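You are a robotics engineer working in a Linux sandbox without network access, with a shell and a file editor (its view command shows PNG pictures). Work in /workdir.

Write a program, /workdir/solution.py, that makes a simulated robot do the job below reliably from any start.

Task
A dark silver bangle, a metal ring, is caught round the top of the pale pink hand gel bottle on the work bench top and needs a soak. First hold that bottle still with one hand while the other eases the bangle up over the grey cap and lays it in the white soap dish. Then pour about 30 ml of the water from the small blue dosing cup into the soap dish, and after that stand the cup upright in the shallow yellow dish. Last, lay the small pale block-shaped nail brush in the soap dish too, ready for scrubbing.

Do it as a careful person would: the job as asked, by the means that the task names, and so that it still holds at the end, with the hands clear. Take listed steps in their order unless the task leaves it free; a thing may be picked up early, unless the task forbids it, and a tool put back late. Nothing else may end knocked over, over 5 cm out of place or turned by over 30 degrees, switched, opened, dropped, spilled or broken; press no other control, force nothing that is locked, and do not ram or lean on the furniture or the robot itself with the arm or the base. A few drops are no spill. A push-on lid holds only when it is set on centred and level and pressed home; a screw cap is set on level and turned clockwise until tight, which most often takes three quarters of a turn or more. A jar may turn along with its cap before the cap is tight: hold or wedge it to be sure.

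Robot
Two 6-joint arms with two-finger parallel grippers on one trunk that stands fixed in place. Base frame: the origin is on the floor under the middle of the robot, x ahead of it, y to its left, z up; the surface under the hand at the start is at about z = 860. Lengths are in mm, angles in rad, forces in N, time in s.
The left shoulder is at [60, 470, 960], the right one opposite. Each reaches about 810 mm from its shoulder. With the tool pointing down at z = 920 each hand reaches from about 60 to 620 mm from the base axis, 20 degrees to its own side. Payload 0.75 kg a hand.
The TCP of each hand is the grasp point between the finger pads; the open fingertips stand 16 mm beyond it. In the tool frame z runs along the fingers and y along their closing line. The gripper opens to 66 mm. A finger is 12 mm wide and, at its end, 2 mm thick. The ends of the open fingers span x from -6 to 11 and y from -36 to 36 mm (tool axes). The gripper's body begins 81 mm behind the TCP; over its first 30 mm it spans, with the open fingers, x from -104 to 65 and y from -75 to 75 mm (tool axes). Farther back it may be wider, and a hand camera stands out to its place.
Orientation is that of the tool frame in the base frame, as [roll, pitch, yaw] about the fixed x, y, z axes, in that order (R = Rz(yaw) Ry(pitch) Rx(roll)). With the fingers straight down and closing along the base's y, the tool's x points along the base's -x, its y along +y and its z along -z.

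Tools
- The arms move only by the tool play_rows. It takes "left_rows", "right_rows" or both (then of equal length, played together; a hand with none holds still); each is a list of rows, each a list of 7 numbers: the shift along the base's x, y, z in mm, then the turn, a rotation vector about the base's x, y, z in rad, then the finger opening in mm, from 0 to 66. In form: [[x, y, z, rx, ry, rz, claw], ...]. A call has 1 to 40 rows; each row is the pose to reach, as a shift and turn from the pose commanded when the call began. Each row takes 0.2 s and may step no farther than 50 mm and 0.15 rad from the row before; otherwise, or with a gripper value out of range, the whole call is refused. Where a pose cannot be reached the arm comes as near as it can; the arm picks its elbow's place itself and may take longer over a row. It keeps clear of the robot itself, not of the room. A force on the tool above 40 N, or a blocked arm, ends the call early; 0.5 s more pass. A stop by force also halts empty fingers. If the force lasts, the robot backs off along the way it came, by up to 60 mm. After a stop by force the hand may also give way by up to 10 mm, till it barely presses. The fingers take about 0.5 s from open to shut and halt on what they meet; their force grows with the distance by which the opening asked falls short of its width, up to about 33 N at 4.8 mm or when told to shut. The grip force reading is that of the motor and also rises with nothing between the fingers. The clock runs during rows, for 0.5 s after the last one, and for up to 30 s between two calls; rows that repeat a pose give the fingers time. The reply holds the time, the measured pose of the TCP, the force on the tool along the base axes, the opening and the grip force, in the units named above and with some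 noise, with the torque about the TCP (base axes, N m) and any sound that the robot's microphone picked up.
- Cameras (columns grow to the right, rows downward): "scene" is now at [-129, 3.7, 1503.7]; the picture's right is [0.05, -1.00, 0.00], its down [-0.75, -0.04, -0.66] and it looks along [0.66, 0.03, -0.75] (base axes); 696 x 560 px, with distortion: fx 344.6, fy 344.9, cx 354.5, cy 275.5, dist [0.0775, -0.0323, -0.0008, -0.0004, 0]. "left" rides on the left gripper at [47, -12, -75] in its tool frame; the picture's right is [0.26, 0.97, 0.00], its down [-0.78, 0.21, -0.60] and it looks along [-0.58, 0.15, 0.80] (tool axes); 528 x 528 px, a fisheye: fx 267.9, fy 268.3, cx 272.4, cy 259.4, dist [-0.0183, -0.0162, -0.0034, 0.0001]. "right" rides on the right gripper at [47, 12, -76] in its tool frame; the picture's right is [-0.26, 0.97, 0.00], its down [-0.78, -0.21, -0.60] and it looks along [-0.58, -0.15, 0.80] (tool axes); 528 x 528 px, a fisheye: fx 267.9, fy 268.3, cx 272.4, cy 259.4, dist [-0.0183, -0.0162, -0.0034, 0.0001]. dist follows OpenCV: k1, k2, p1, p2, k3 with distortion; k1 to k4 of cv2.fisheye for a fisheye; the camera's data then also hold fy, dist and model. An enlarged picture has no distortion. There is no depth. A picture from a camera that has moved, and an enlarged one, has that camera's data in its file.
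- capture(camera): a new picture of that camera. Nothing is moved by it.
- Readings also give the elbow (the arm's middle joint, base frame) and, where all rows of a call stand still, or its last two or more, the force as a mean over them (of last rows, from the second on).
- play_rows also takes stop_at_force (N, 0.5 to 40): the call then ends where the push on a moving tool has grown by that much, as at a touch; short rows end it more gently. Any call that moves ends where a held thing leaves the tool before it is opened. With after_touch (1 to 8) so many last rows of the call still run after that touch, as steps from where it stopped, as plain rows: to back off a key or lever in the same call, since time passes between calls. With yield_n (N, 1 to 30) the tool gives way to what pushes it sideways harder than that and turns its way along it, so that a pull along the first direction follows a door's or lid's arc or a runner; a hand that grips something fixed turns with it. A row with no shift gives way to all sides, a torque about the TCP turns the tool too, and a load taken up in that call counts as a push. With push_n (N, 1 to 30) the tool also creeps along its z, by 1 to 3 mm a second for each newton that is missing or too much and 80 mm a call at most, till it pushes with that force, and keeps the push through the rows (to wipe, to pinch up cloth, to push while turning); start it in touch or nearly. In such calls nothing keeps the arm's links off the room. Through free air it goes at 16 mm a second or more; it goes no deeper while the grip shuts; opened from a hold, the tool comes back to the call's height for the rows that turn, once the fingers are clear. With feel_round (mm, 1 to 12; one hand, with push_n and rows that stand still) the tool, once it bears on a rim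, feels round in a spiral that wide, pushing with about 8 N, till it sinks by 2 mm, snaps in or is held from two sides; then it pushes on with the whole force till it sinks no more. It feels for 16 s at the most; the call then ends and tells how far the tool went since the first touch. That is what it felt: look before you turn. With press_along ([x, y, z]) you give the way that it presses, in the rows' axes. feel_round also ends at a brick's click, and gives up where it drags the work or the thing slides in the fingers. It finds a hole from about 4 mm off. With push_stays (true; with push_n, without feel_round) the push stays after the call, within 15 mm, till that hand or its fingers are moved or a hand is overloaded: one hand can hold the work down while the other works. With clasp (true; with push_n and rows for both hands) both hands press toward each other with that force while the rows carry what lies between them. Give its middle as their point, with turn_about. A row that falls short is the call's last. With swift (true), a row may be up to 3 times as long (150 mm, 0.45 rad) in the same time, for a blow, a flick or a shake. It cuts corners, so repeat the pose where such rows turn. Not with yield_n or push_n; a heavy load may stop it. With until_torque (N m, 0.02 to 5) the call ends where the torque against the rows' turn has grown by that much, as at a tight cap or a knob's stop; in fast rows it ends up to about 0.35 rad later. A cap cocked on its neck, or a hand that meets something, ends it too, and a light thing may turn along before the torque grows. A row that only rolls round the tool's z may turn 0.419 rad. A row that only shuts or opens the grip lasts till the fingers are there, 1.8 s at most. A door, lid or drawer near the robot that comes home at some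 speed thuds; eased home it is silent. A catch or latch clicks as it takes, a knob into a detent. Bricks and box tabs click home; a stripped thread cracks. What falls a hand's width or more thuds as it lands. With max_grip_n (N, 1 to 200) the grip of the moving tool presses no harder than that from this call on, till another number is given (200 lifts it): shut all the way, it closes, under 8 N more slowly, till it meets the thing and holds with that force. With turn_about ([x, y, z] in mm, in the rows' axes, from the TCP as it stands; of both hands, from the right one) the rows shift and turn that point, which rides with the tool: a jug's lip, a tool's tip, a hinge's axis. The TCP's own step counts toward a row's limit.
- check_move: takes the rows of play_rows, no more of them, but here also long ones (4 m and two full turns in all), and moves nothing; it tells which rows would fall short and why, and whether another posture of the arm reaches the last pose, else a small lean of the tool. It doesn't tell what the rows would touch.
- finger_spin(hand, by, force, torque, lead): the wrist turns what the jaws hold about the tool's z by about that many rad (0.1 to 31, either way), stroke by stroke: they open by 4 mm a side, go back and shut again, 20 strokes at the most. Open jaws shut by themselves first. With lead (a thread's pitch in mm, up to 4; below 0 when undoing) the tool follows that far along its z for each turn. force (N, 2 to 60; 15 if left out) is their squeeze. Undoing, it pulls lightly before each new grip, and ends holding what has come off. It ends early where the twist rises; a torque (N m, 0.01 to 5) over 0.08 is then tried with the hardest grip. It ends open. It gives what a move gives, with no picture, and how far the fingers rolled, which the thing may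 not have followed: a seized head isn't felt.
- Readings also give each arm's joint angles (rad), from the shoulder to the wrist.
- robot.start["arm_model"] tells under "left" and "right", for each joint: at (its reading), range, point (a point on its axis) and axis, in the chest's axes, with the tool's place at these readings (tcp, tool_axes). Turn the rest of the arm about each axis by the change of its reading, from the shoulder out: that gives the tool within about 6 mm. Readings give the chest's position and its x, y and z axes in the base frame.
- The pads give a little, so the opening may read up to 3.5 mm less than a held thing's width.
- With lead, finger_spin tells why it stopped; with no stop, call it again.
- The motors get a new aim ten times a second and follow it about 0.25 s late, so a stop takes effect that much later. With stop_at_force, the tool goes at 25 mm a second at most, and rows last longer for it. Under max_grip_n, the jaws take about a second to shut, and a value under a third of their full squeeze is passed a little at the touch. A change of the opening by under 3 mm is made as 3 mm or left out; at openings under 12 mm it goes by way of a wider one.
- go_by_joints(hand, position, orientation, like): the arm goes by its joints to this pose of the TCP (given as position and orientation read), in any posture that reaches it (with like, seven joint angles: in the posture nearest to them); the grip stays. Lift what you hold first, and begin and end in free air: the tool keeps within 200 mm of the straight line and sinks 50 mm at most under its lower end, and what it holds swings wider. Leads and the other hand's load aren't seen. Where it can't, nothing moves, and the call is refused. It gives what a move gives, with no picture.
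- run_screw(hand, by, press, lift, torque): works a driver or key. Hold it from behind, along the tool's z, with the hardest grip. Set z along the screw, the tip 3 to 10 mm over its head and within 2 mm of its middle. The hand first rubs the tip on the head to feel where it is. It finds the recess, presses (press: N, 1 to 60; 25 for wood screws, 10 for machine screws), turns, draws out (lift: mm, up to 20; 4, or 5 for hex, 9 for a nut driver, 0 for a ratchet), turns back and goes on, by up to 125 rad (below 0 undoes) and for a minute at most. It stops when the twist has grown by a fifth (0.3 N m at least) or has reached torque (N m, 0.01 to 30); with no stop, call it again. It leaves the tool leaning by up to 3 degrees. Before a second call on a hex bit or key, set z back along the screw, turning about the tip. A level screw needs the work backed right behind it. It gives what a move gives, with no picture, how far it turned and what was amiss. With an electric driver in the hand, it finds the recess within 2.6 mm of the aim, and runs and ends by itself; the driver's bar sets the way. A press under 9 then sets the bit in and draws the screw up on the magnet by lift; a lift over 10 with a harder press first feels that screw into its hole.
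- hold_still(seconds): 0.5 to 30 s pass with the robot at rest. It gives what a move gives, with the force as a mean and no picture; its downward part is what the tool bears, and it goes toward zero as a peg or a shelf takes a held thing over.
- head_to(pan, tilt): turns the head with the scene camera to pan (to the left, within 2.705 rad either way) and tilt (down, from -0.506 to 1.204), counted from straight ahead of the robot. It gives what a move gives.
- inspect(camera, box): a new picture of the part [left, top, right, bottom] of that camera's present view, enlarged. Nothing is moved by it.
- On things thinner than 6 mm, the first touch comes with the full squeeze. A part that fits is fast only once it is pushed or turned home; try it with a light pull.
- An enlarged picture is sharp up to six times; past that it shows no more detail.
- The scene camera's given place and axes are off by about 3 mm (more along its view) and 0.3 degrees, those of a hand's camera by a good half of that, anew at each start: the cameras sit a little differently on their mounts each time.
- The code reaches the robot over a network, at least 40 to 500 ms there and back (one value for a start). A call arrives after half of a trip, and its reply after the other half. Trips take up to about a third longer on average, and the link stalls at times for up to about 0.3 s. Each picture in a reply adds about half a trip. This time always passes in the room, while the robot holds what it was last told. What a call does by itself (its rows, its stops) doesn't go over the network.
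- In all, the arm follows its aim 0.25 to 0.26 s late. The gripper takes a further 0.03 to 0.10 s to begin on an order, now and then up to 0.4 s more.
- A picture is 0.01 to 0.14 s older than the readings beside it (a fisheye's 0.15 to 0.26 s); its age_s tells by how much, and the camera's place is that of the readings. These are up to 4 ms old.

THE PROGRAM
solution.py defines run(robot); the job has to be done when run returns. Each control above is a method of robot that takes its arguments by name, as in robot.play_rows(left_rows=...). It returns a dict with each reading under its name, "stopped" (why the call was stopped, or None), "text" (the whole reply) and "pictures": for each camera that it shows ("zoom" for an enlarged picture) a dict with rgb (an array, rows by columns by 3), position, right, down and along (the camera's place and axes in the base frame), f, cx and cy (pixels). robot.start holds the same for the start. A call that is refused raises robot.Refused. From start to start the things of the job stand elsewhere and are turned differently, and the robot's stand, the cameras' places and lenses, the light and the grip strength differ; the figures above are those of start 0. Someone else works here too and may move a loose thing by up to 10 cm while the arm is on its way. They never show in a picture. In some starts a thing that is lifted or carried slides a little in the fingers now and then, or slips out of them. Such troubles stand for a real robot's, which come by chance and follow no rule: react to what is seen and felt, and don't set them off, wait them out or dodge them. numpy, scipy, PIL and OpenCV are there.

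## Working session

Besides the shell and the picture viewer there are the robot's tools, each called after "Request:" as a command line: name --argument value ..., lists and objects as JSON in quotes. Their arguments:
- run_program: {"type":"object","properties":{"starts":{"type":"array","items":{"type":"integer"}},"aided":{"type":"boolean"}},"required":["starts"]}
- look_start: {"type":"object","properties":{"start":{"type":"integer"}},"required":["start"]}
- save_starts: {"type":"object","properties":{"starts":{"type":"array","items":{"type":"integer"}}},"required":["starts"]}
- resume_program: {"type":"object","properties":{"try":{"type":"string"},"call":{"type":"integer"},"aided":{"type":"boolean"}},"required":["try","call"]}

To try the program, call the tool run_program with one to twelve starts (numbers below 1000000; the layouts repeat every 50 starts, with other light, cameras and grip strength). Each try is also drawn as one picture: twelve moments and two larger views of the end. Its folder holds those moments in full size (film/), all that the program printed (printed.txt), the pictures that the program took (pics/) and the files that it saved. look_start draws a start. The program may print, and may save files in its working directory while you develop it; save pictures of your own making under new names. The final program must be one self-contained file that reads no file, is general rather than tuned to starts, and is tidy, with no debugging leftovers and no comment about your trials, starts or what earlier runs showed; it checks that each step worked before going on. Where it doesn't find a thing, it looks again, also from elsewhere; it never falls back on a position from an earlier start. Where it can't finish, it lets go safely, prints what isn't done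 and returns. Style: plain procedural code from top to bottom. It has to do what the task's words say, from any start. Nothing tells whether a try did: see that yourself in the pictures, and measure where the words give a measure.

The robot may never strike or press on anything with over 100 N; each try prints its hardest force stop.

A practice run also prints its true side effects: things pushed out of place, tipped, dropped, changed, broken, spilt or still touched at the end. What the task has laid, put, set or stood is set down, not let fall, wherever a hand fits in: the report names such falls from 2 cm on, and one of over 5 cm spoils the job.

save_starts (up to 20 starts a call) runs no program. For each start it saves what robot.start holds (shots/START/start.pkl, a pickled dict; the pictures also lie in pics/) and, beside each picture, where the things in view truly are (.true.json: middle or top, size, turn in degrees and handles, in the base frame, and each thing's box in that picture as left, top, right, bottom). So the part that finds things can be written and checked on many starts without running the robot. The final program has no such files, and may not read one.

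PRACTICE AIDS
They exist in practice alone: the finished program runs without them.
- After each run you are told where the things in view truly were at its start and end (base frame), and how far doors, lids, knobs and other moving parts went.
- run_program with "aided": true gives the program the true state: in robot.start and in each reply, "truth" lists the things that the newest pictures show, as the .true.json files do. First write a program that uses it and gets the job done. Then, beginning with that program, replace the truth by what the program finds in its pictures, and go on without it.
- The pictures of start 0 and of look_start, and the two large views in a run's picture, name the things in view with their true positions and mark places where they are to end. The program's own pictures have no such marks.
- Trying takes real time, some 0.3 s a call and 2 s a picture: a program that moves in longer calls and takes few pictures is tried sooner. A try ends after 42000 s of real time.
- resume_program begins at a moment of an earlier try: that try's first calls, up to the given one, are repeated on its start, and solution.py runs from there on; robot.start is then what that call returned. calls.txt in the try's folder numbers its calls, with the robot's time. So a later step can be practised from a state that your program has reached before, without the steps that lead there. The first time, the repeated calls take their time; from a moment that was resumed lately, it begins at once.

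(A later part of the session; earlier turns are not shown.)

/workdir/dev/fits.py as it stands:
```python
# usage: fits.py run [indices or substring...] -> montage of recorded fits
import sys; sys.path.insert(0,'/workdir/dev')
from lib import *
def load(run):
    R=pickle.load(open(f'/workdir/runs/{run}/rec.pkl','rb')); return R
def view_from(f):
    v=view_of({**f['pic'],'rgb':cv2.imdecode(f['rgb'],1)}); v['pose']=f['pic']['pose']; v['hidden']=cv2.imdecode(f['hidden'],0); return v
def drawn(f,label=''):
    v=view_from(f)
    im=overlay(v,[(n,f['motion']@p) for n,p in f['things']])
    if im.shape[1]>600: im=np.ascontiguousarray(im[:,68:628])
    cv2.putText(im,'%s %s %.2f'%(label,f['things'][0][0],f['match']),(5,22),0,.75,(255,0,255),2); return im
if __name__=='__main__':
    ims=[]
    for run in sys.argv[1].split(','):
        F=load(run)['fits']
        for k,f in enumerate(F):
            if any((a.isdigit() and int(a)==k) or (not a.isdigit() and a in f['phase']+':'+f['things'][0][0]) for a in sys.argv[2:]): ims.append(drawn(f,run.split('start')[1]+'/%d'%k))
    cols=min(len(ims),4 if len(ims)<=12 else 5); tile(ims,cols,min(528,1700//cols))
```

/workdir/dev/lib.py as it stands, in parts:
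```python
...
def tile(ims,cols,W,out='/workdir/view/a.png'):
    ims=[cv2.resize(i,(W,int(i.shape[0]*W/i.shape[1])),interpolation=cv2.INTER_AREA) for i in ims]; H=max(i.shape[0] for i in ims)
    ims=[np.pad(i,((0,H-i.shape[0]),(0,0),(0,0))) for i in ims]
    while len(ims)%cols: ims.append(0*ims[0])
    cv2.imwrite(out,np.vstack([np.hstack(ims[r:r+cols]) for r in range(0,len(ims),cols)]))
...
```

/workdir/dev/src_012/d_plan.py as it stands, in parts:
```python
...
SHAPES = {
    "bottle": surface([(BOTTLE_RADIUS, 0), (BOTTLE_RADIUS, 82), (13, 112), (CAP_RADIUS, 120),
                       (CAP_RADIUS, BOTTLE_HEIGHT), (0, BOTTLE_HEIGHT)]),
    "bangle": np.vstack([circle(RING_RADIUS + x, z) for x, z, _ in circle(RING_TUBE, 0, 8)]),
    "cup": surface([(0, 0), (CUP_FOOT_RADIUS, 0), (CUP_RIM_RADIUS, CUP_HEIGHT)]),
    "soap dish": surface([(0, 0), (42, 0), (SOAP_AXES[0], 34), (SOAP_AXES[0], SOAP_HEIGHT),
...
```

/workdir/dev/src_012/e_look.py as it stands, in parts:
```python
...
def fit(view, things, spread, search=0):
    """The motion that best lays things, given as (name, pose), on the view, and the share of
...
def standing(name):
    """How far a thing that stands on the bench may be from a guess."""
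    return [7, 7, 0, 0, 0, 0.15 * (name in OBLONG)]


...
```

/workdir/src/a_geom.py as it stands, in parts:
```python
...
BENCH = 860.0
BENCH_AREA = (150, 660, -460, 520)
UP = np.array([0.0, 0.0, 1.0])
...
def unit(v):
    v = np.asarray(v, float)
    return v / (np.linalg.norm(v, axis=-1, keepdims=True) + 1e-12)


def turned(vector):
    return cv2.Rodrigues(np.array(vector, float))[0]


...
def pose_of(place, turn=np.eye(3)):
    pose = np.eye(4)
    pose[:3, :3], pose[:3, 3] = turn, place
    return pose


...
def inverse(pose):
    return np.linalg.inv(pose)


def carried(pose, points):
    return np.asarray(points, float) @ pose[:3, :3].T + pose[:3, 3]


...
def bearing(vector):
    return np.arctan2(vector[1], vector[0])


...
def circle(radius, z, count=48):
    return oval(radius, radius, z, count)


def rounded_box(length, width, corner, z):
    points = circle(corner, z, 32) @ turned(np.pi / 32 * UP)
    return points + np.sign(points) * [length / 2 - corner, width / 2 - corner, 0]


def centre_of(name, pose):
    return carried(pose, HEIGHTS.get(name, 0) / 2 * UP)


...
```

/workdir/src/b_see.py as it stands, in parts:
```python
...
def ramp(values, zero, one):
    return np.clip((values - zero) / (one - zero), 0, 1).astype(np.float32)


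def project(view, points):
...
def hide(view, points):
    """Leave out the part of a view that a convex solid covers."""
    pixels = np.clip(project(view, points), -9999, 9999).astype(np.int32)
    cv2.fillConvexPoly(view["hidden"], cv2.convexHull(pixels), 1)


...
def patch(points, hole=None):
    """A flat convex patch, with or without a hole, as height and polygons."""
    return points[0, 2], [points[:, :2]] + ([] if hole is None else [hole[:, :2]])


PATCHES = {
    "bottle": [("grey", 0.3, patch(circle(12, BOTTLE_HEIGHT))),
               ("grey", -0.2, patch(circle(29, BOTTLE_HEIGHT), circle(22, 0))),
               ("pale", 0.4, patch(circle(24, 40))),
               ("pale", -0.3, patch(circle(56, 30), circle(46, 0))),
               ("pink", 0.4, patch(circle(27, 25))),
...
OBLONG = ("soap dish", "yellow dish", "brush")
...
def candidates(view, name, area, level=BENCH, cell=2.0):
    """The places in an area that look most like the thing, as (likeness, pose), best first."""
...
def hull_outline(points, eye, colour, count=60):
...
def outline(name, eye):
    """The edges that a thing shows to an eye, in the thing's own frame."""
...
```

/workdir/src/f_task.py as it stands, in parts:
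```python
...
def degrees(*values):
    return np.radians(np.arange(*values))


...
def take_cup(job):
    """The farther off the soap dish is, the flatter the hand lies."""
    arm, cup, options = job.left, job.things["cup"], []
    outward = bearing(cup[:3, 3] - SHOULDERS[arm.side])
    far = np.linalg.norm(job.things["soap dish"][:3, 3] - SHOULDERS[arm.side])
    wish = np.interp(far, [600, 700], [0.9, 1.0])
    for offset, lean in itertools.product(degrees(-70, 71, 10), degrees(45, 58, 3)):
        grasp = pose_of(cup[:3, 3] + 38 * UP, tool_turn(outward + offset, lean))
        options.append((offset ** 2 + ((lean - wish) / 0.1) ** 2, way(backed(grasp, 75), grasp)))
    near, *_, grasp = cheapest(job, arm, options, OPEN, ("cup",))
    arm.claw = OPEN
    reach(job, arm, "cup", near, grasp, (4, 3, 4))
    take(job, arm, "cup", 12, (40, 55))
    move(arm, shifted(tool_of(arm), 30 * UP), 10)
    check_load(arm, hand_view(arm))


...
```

```bash
cd /workdir; export OMP_NUM_THREADS=1 OPENBLAS_NUM_THREADS=1; cat > dev/flip.py <<'E'
import sys,os; sys.path.insert(0,'/workdir/dev')
from fits import *
RUNS=sorted(glob.glob('/workdir/runs/015_*'))
def drops():
    for r in RUNS:
        for d in pickle.load(open(r+'/drops.pkl','rb')): yield r[-3:],d
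def handfits():
    for r in RUNS:
        for k,f in enumerate(load(os.path.basename(r))['fits']):
            if f['things'][0][0]=='brush' and f['things'][0][1][2,2]<0 and 'check_load' not in f['phase']: yield r[-3:],k,f
def crop(v,c,mm,things=(),W=330):
    p=project(v,c)[0]; s=np.linalg.norm(project(v,c+mm*v['pose'][:3,0])[0]-p); k=W/(2*s)
    M=np.array([[k,0,W/2-k*p[0]],[0,k,W/2-k*p[1]]]); im=cv2.warpAffine(v['rgb'][:,:,::-1],M,(W,W),flags=cv2.INTER_CUBIC)
    for n,pose in things:
        for P,T,col in outline(n,carried(inverse(pose),v['pose'][:3,3])):
            for u in project(v,carried(pose,P))@M[:,:2].T+M[:,2]: cv2.circle(im,(int(u[0]*16),int(u[1]*16)),14,(0,0,255),-1,cv2.LINE_AA,4)
    return im
if __name__=='__main__':
    ims=[]
    for r,d in drops():
        if d['kind']=='zoom' and d['k']==min(e['k'] for q,e in drops() if q==r and e['kind']=='zoom'):
            im=crop(view_from(d),np.array(d['true']['centre'],float),55); cv2.putText(im,r,(5,20),0,.7,(255,0,255),2); ims.append(im)
    for r,k,f in handfits():
        n,p=f['things'][0]; p=f['motion']@p
        im=crop(view_from(f),centre_of(n,p),48,[(n,p)]); cv2.putText(im,'%s/%d %.2f'%(r,k,f['match']),(5,20),0,.7,(255,0,255),2); ims.append(im)
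    tile(ims,5,330)
E
python dev/flip.py
```

```text
(no output)
```

View /workdir/view/a.png

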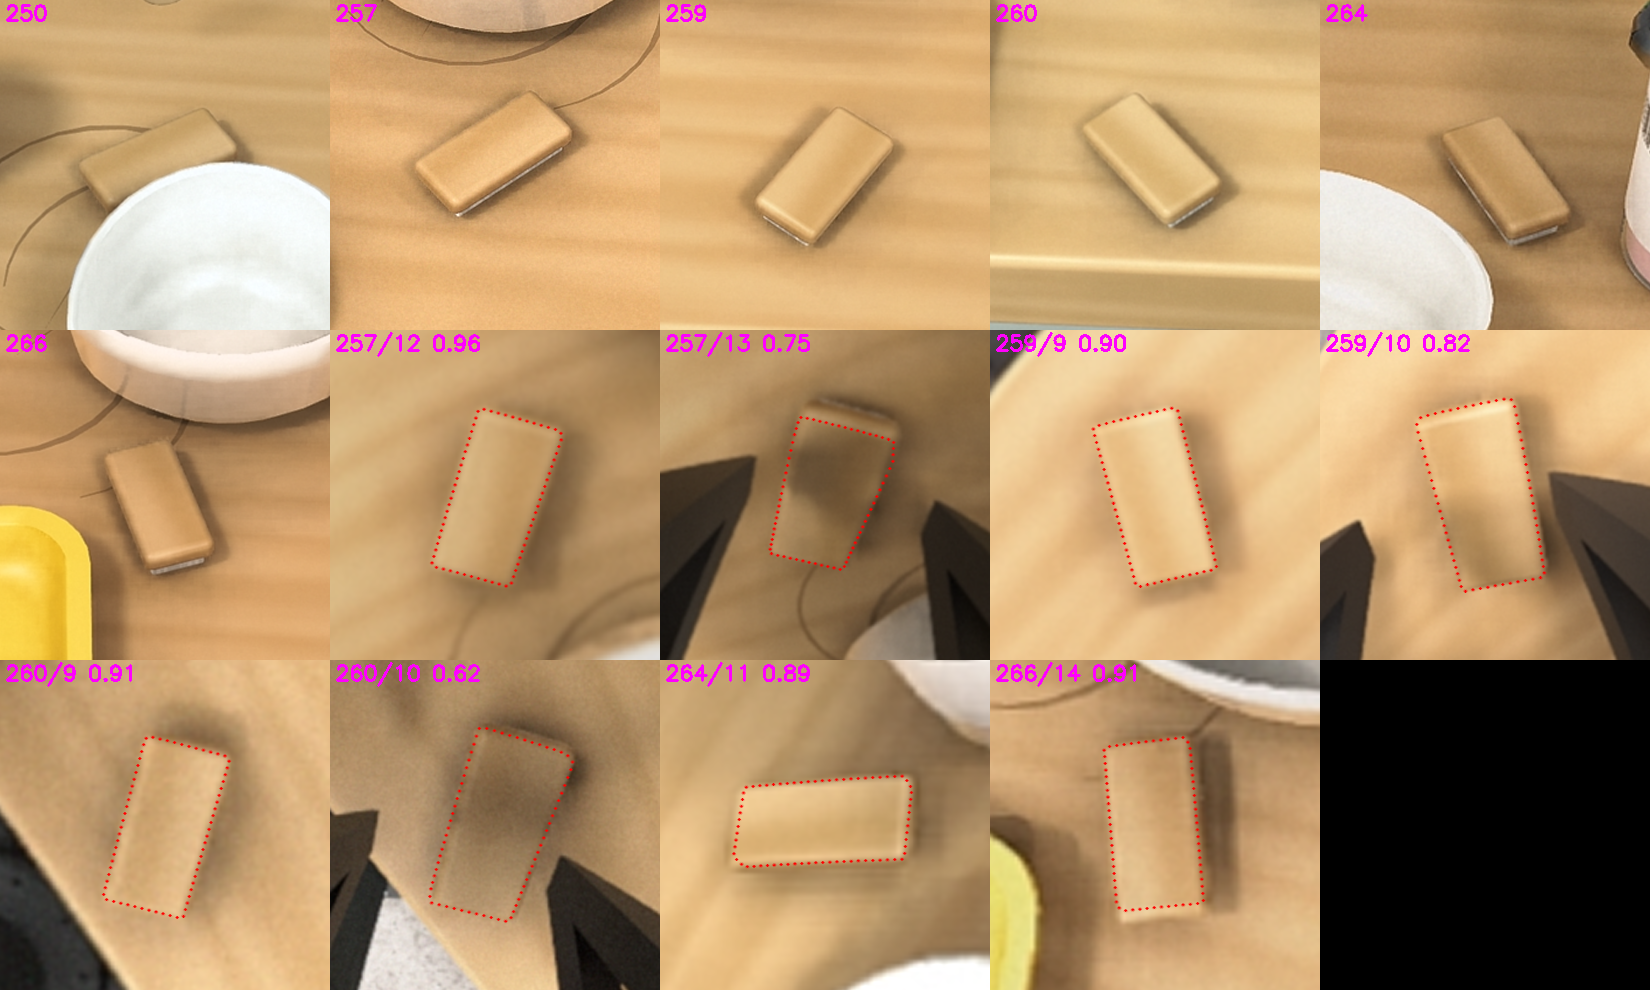

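```bash
cd /workdir; export OMP_NUM_THREADS=1 OPENBLAS_NUM_THREADS=1; cat > /tmp/fl1.py <<'E'
import sys; sys.path.insert(0,'/workdir/dev')
import lib
from flip import *
O=lib.outline
H=list(handfits()); Z=[(r,d) for r,d in drops() if d['kind']=='zoom']
for L,W,c,z0,z1 in [(50,24,1,0,7),(48.5,22.5,2,1,6),(48,22.5,2,1.5,5.5),(48.5,23,2.5,2,5),(47.5,22,2,1,5)]:
    lib.outline=lambda n,eye:[hull_outline(np.vstack([rounded_box(L,W,c,z) for z in(z0,z1)]),eye,None,70)] if n=='brush' and eye[2]<0 else O(n,eye)
    print(L,W,c,z0,z1)
    o=[]
    for r,k,f in H:
        v=view_from(f); n,p=f['things'][0]; m,s=lib.fit(v,f['things'],f['spread'],f['search']); c0=centre_of(n,p); sight=unit(c0-v['pose'][:3,3])
        o.append('%s/%d %.2f %+.0f(%+.0f)'%(r,k,s,(carried(m,c0)-c0)@sight,(carried(f['motion'],c0)-c0)@sight))
    print('  ',*o)
    o=[]
    for r,d in Z[::2]:
        t=d['true']; v=view_from(d); p=pose_of([*t['centre'][:2],BENCH+13],turned(np.radians(t['yaw'])*UP)@turned([np.pi,0,0]))
        m,s=lib.fit(v,[('brush',p)],standing('brush'),18); o.append('%s %.2f %s'%(r,s,(m@p-p)[:2,3].round()))
    print('  ',*o)
E
python /tmp/fl1.py
```

```text
50 24 1 0 7
   257/12 0.96 +19(+19) 257/13 0.75 -4(-4) 259/9 0.90 +13(+13) 259/10 0.82 -2(-2) 260/9 0.91 +20(+20) 260/10 0.62 -5(-5) 264/11 0.89 +44(+44) 266/14 0.91 +34(+34)
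   250 0.55 [-3.  2.] 257 0.61 [4. 3.] 259 0.66 [-7.  3.] 260 0.72 [-0.  2.] 264 0.59 [-10.  -5.] 266 0.59 [-8. -1.]
48.5 22.5 2 1 6
   257/12 0.95 +5(+19) 257/13 0.77 -13(-4) 259/9 0.96 +4(+13) 259/10 0.77 -11(-2) 260/9 0.93 +6(+20) 260/10 0.68 -12(-5) 264/11 0.96 +21(+44) 266/14 0.92 +8(+34)
   250 0.64 [-1.  2.] 257 0.77 [3. 0.] 259 0.90 [-7.  1.] 260 0.77 [2. 3.] 264 0.85 [-9. -6.] 266 0.83 [-7.  2.]
48 22.5 2 1.5 5.5
   257/12 0.95 +2(+19) 257/13 0.77 -14(-4) 259/9 0.95 +2(+13) 259/10 0.79 -11(-2) 260/9 0.93 +4(+20) 260/10 0.69 -13(-5) 264/11 0.94 +15(+44) 266/14 0.91 +4(+34)
   250 0.66 [-0.  1.] 257 0.66 [ 3. -0.] 259 0.83 [-5.  0.] 260 0.75 [-1. -5.] 264 0.78 [-9. -6.] 266 0.78 [-4.  2.]
48.5 23 2.5 2 5
   257/12 0.95 +6(+19) 257/13 0.76 -13(-4) 259/9 0.93 +5(+13) 259/10 0.83 -9(-2) 260/9 0.92 +8(+20) 260/10 0.66 -13(-5) 264/11 0.96 +16(+44) 266/14 0.91 +6(+34)
   250 0.64 [-0.  2.] 257 0.65 [-0. -4.] 259 0.89 [-5.  0.] 260 0.72 [-1. -5.] 264 0.71 [-6. -5.] 266 0.65 [-5.  2.]
47.5 22 2 1 5
   257/12 0.95 -2(+19) 257/13 0.77 -16(-4) 259/9 0.96 -2(+13) 259/10 0.77 -12(-2) 260/9 0.94 +0(+20) 260/10 0.70 -15(-5) 264/11 0.95 +11(+44) 266/14 0.92 +1(+34)
   250 0.69 [-1.  2.] 257 0.66 [ 2. -1.] 259 0.91 [-5.  1.] 260 0.76 [2. 2.] 264 0.65 [-7. -5.] 266 0.78 [-5.  2.]
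```

```bash
cd /workdir; export OMP_NUM_THREADS=1 OPENBLAS_NUM_THREADS=1; cat > /tmp/fl2.py <<'E'
import sys; sys.path.insert(0,'/workdir/dev')
import lib
from flip import *
S=[(r,d) for r,d in drops() if d['kind']=='scene']
lib.OBLONG=OBLONG+('back',)
def layers(v,sig,t):
    g=np.log(v['smooth'][...,0]+6); d=g-cv2.GaussianBlur(g,(0,0),sig)
    v['colour']['shade']=ramp(d,0,-t); v['colour']['bare']=v['bare']; v['colour']['raised']=ramp(d,0,t)*v['bare']
first={}
for r,d in S:
    first.setdefault(r,d)
for name,P in {'halo':[('shade',1.0,patch(rounded_box(60,34,6,5),rounded_box(50,24,3,0))),('shade',-1.0,patch(rounded_box(42,16,1,13))),('shade',-0.7,patch(rounded_box(84,58,12,0),rounded_box(72,46,8,0))),('bare',1,patch(rounded_box(48,22,1,13))),],
  'halo2':[('shade',0.7,patch(rounded_box(60,34,6,5),rounded_box(50,24,3,0))),('raised',.7,patch(rounded_box(44,18,1,13))),('raised',-1.0,patch(rounded_box(60,34,6,5),rounded_box(50,24,3,0))),('shade',-1.0,patch(rounded_box(42,16,1,13))),('bare',1,patch(rounded_box(60,34,1,10)))],
  'diff':[('changed',1.0,patch(rounded_box(58,32,6,7))),('changed',-1.0,patch(rounded_box(90,64,12,0),rounded_box(74,48,8,0)))]}.items():
  for sig,t in ((2,.04),(3,.06)):
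    lib.PATCHES['back']=P; o=[]
    for r,d in S:
        if d['true']['tilt']<160 or any(q==r and e['k']<d['k'] and e['true']['tilt']>160 for q,e in S): continue
        v=view_from(d); v['hidden'][:]=0; layers(v,sig,t)
        for n,p in d['things'].items():
            if n!='brush': hide(v,carried(p,SHAPES[n]))
        a=np.log(v['smooth'][...,1]+6)-np.log(view_from(first[r])['smooth'][...,1]+6); v['colour']['changed']=ramp(abs(a-np.median(a)),t/2,t*1.5)
        C=lib.candidates(v,'back',BENCH_AREA); c=d['true']['centre']
        o.append(r+' '+' '.join('%.2f%s'%(s,'*(%d)'%((np.degrees(bearing(p[:,0]))-d['true']['yaw']+90)%180-90) if np.hypot(*(p[:2,3]-c[:2]))<22 else '') for s,p in C))
    print(name,sig,t,' | '.join(o))
E
python /tmp/fl2.py
```

```text
halo 2 0.04 250 1.37 1.33 1.29 | 257 1.45*(-3) 1.33 1.32 | 259 1.50*(-4) 1.35 1.34 | 260 1.42*(-3) 1.31 1.31 | 264 1.40*(-6) 1.33 1.31 | 266 1.46*(-11) 1.38 1.33
halo 3 0.06 250 1.40 1.33 1.33 | 257 1.47*(-3) 1.37 1.34 | 259 1.52*(-4) 1.35 1.34 | 260 1.44*(-3) 1.30 1.29 | 264 1.42*(-6) 1.34 1.32 | 266 1.47*(-11) 1.38 1.34
halo2 2 0.04 250 1.50 1.48 1.44 | 257 1.60*(7) 1.49 1.49 | 259 1.63*(-4) 1.51 1.47 | 260 1.58*(-3) 1.47 1.44 | 264 1.70*(-6) 1.55 1.50 | 266 1.81*(-1) 1.50 1.48
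halo2 3 0.06 250 1.57 1.53 1.49 | 257 1.69*(-3) 1.61 1.54 | 259 1.68*(-4) 1.60 1.57 | 260 1.62*(-3) 1.51 1.49 | 264 1.77*(-6) 1.65 1.57 | 266 1.89*(-1) 1.59 1.53
diff 2 0.04 250 0.70 0.68 0.67 | 257 0.74 0.66 0.64 | 259 0.62 0.61 0.45 | 260 0.78 0.65*(87) 0.60 | 264 0.63 0.58 0.53 | 266 0.72 0.68 0.62
diff 3 0.06 250 0.77 0.70 0.62 | 257 0.83 0.66 0.65 | 259 0.64 0.52 0.28 | 260 0.80 0.61*(47) 0.31 | 264 0.62 0.61 0.45 | 266 0.78 0.64 0.41*(-81)
```

```bash
cd /workdir; export OMP_NUM_THREADS=1 OPENBLAS_NUM_THREADS=1; cat > /tmp/fl2.py <<'E'
import sys; sys.path.insert(0,'/workdir/dev')
import lib
from flip import *
S=[(r,d) for r,d in drops() if d['kind']=='scene']
S=[(r,d) for r,d in S if not(d['true']['tilt']<160 or any(q==r and e['k']<d['k'] and e['true']['tilt']>160 for q,e in S))]
lib.OBLONG=OBLONG+('back',)
def layers(v,sig,t):
    g=np.log(v['smooth'][...,1]+6); d=g-cv2.GaussianBlur(g,(0,0),sig)
    v['colour']['shade']=ramp(d,0,-t); v['colour']['bare']=v['bare']; v['colour']['wood']=ramp(d,-t/2,t/2)*v['bare']
ring=patch(rounded_box(60,34,6,5),rounded_box(50,24,3,0)); inside=patch(rounded_box(42,16,1,13)); outer=patch(rounded_box(84,58,12,0),rounded_box(72,46,8,0))
for name,P in {'a':[('wood',1,inside),('wood',-1,ring),('wood',.5,outer),('bare',.5,ring)],
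  'b':[('wood',1,inside),('wood',-1,ring),('bare',1,ring)],
  'c':[('wood',1,inside),('wood',-1,ring),('wood',1,outer),('bare',1,ring)],
  'd':[('wood',1,inside),('shade',1,ring),('wood',1,outer)],
  'e':[('wood',1,inside),('wood',-1,ring),('wood',1,outer)]}.items():
  for sig,t in ((2,.05),(3,.08),(4,.1)):
    lib.PATCHES['back']=P; o=[]
    for r,d in S:
        v=view_from(d); v['hidden'][:]=0; layers(v,sig,t)
        C=lib.candidates(v,'back',BENCH_AREA); c=d['true']['centre']
        o.append(' '.join('%.2f%s'%(s,'*' if np.hypot(*(p[:2,3]-c[:2]))<22 else '') for s,p in C[:3]))
    print(name,sig,' | '.join(o))
E
python /tmp/fl2.py
```

```text
a 2 1.25 1.24 1.22 | 1.31* 1.26 1.24 | 1.36* 1.30 1.25 | 1.29* 1.27 1.25 | 1.33 1.32 1.27 | 1.40* 1.29 1.26
a 3 1.38 1.37 1.28 | 1.39* 1.38 1.34 | 1.43* 1.35 1.33 | 1.36* 1.29 1.29 | 1.39 1.34 1.31* | 1.47* 1.35 1.32
a 4 1.42 1.40 1.31 | 1.43* 1.39 1.38 | 1.45* 1.33 1.33 | 1.39* 1.30 1.29 | 1.39 1.35 1.31 | 1.47* 1.37 1.33
b 2 1.43 1.43 1.42 | 1.50* 1.44 1.43 | 1.56* 1.48 1.46 | 1.51* 1.48 1.46 | 1.61* 1.51 1.48 | 1.68* 1.46 1.45
b 3 1.54 1.48 1.47 | 1.58* 1.55 1.47 | 1.64* 1.56 1.54 | 1.58* 1.50 1.49 | 1.68* 1.57 1.52 | 1.75* 1.52 1.50
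b 4 1.57 1.57 1.53 | 1.62* 1.57 1.54 | 1.67* 1.58 1.54 | 1.61* 1.51 1.49 | 1.70* 1.60 1.55 | 1.77* 1.57 1.51
c 2 2.13 2.09 2.02 | 2.11* 2.10 2.09 | 2.20 2.15* 2.11 | 2.11 2.10 2.08 | 2.19 2.18 2.15 | 2.15 2.12* 2.11
c 3 2.27 2.21 2.13 | 2.21 2.21 2.20* | 2.22 2.22* 2.18 | 2.14* 2.14 2.12 | 2.26 2.18 2.18 | 2.23 2.18* 2.17
c 4 2.32 2.23 2.18 | 2.25 2.24* 2.23 | 2.23* 2.19 2.16 | 2.18* 2.14 2.11 | 2.23 2.17 2.16 | 2.24 2.18 2.18
d 2 2.03 2.03 1.95 | 2.04 2.02 2.01 | 2.14 2.06 2.03 | 2.08 2.08 1.99 | 2.14 2.13 2.09 | 2.09 2.06 2.02
d 3 2.18 2.14 2.09 | 2.15 2.13 2.13 | 2.17 2.16 2.11 | 2.12 2.10 2.06 | 2.16 2.14 2.13 | 2.14 2.13 2.13
d 4 2.21 2.15 2.15 | 2.17 2.17 2.15 | 2.16 2.13 2.13 | 2.11 2.10 2.07 | 2.15 2.13 2.11 | 2.16 2.15 2.14
e 2 1.13 1.09 1.02 | 1.11* 1.10 1.09 | 1.20 1.15* 1.11 | 1.12 1.12 1.08 | 1.19 1.18 1.15 | 1.15 1.12* 1.11
e 3 1.27 1.21 1.13 | 1.21 1.21 1.20* | 1.22 1.22* 1.19 | 1.15 1.14* 1.14 | 1.26 1.18 1.18 | 1.23 1.18* 1.17
e 4 1.32 1.23 1.18 | 1.25 1.24* 1.23 | 1.23* 1.19 1.17 | 1.18* 1.14 1.13 | 1.23 1.17 1.16 | 1.24 1.18 1.18
```

```bash
cd /workdir; export OMP_NUM_THREADS=1 OPENBLAS_NUM_THREADS=1; cat > /tmp/fl3.py <<'E'
import sys; sys.path.insert(0,'/workdir/dev')
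import lib
from flip import *
S=[(r,d) for r,d in drops() if d['kind']=='scene']
S=[(r,d) for r,d in S if not(d['true']['tilt']<160 or any(q==r and e['k']<d['k'] and e['true']['tilt']>160 for q,e in S))]
lib.OBLONG=OBLONG+('back',)
ring=patch(rounded_box(60,34,6,5),rounded_box(50,24,3,0)); inside=patch(rounded_box(42,16,1,13))
lib.PATCHES['back']=[('wood',1,inside),('wood',-1,ring),('bare',1,ring)]
ims=[]
for r,d in S:
    v=view_from(d); v['hidden'][:]=0; g=np.log(v['smooth'][...,1]+6); dd=g-cv2.GaussianBlur(g,(0,0),2); v['colour']['bare']=v['bare']; v['colour']['wood']=ramp(dd,-.025,.025)*v['bare']
    im=np.dstack([np.uint8(np.clip(128+dd*1500,0,255))]*3); im[v['bare']==0]=im[v['bare']==0]//2+np.uint8([60,0,0])
    im=cv2.resize(im,None,fx=3,fy=3,interpolation=cv2.INTER_CUBIC)
    for s,p in lib.candidates(v,'back',BENCH_AREA): cv2.circle(im,tuple((project(v,p[:3,3])[0]*3).astype(int).tolist()),45,(0,0,255),1)
    ims.append(im[190*3:390*3,200*3:520*3])
tile(ims,2,800)
E
python /tmp/fl3.py
```

```text
(no output)
```

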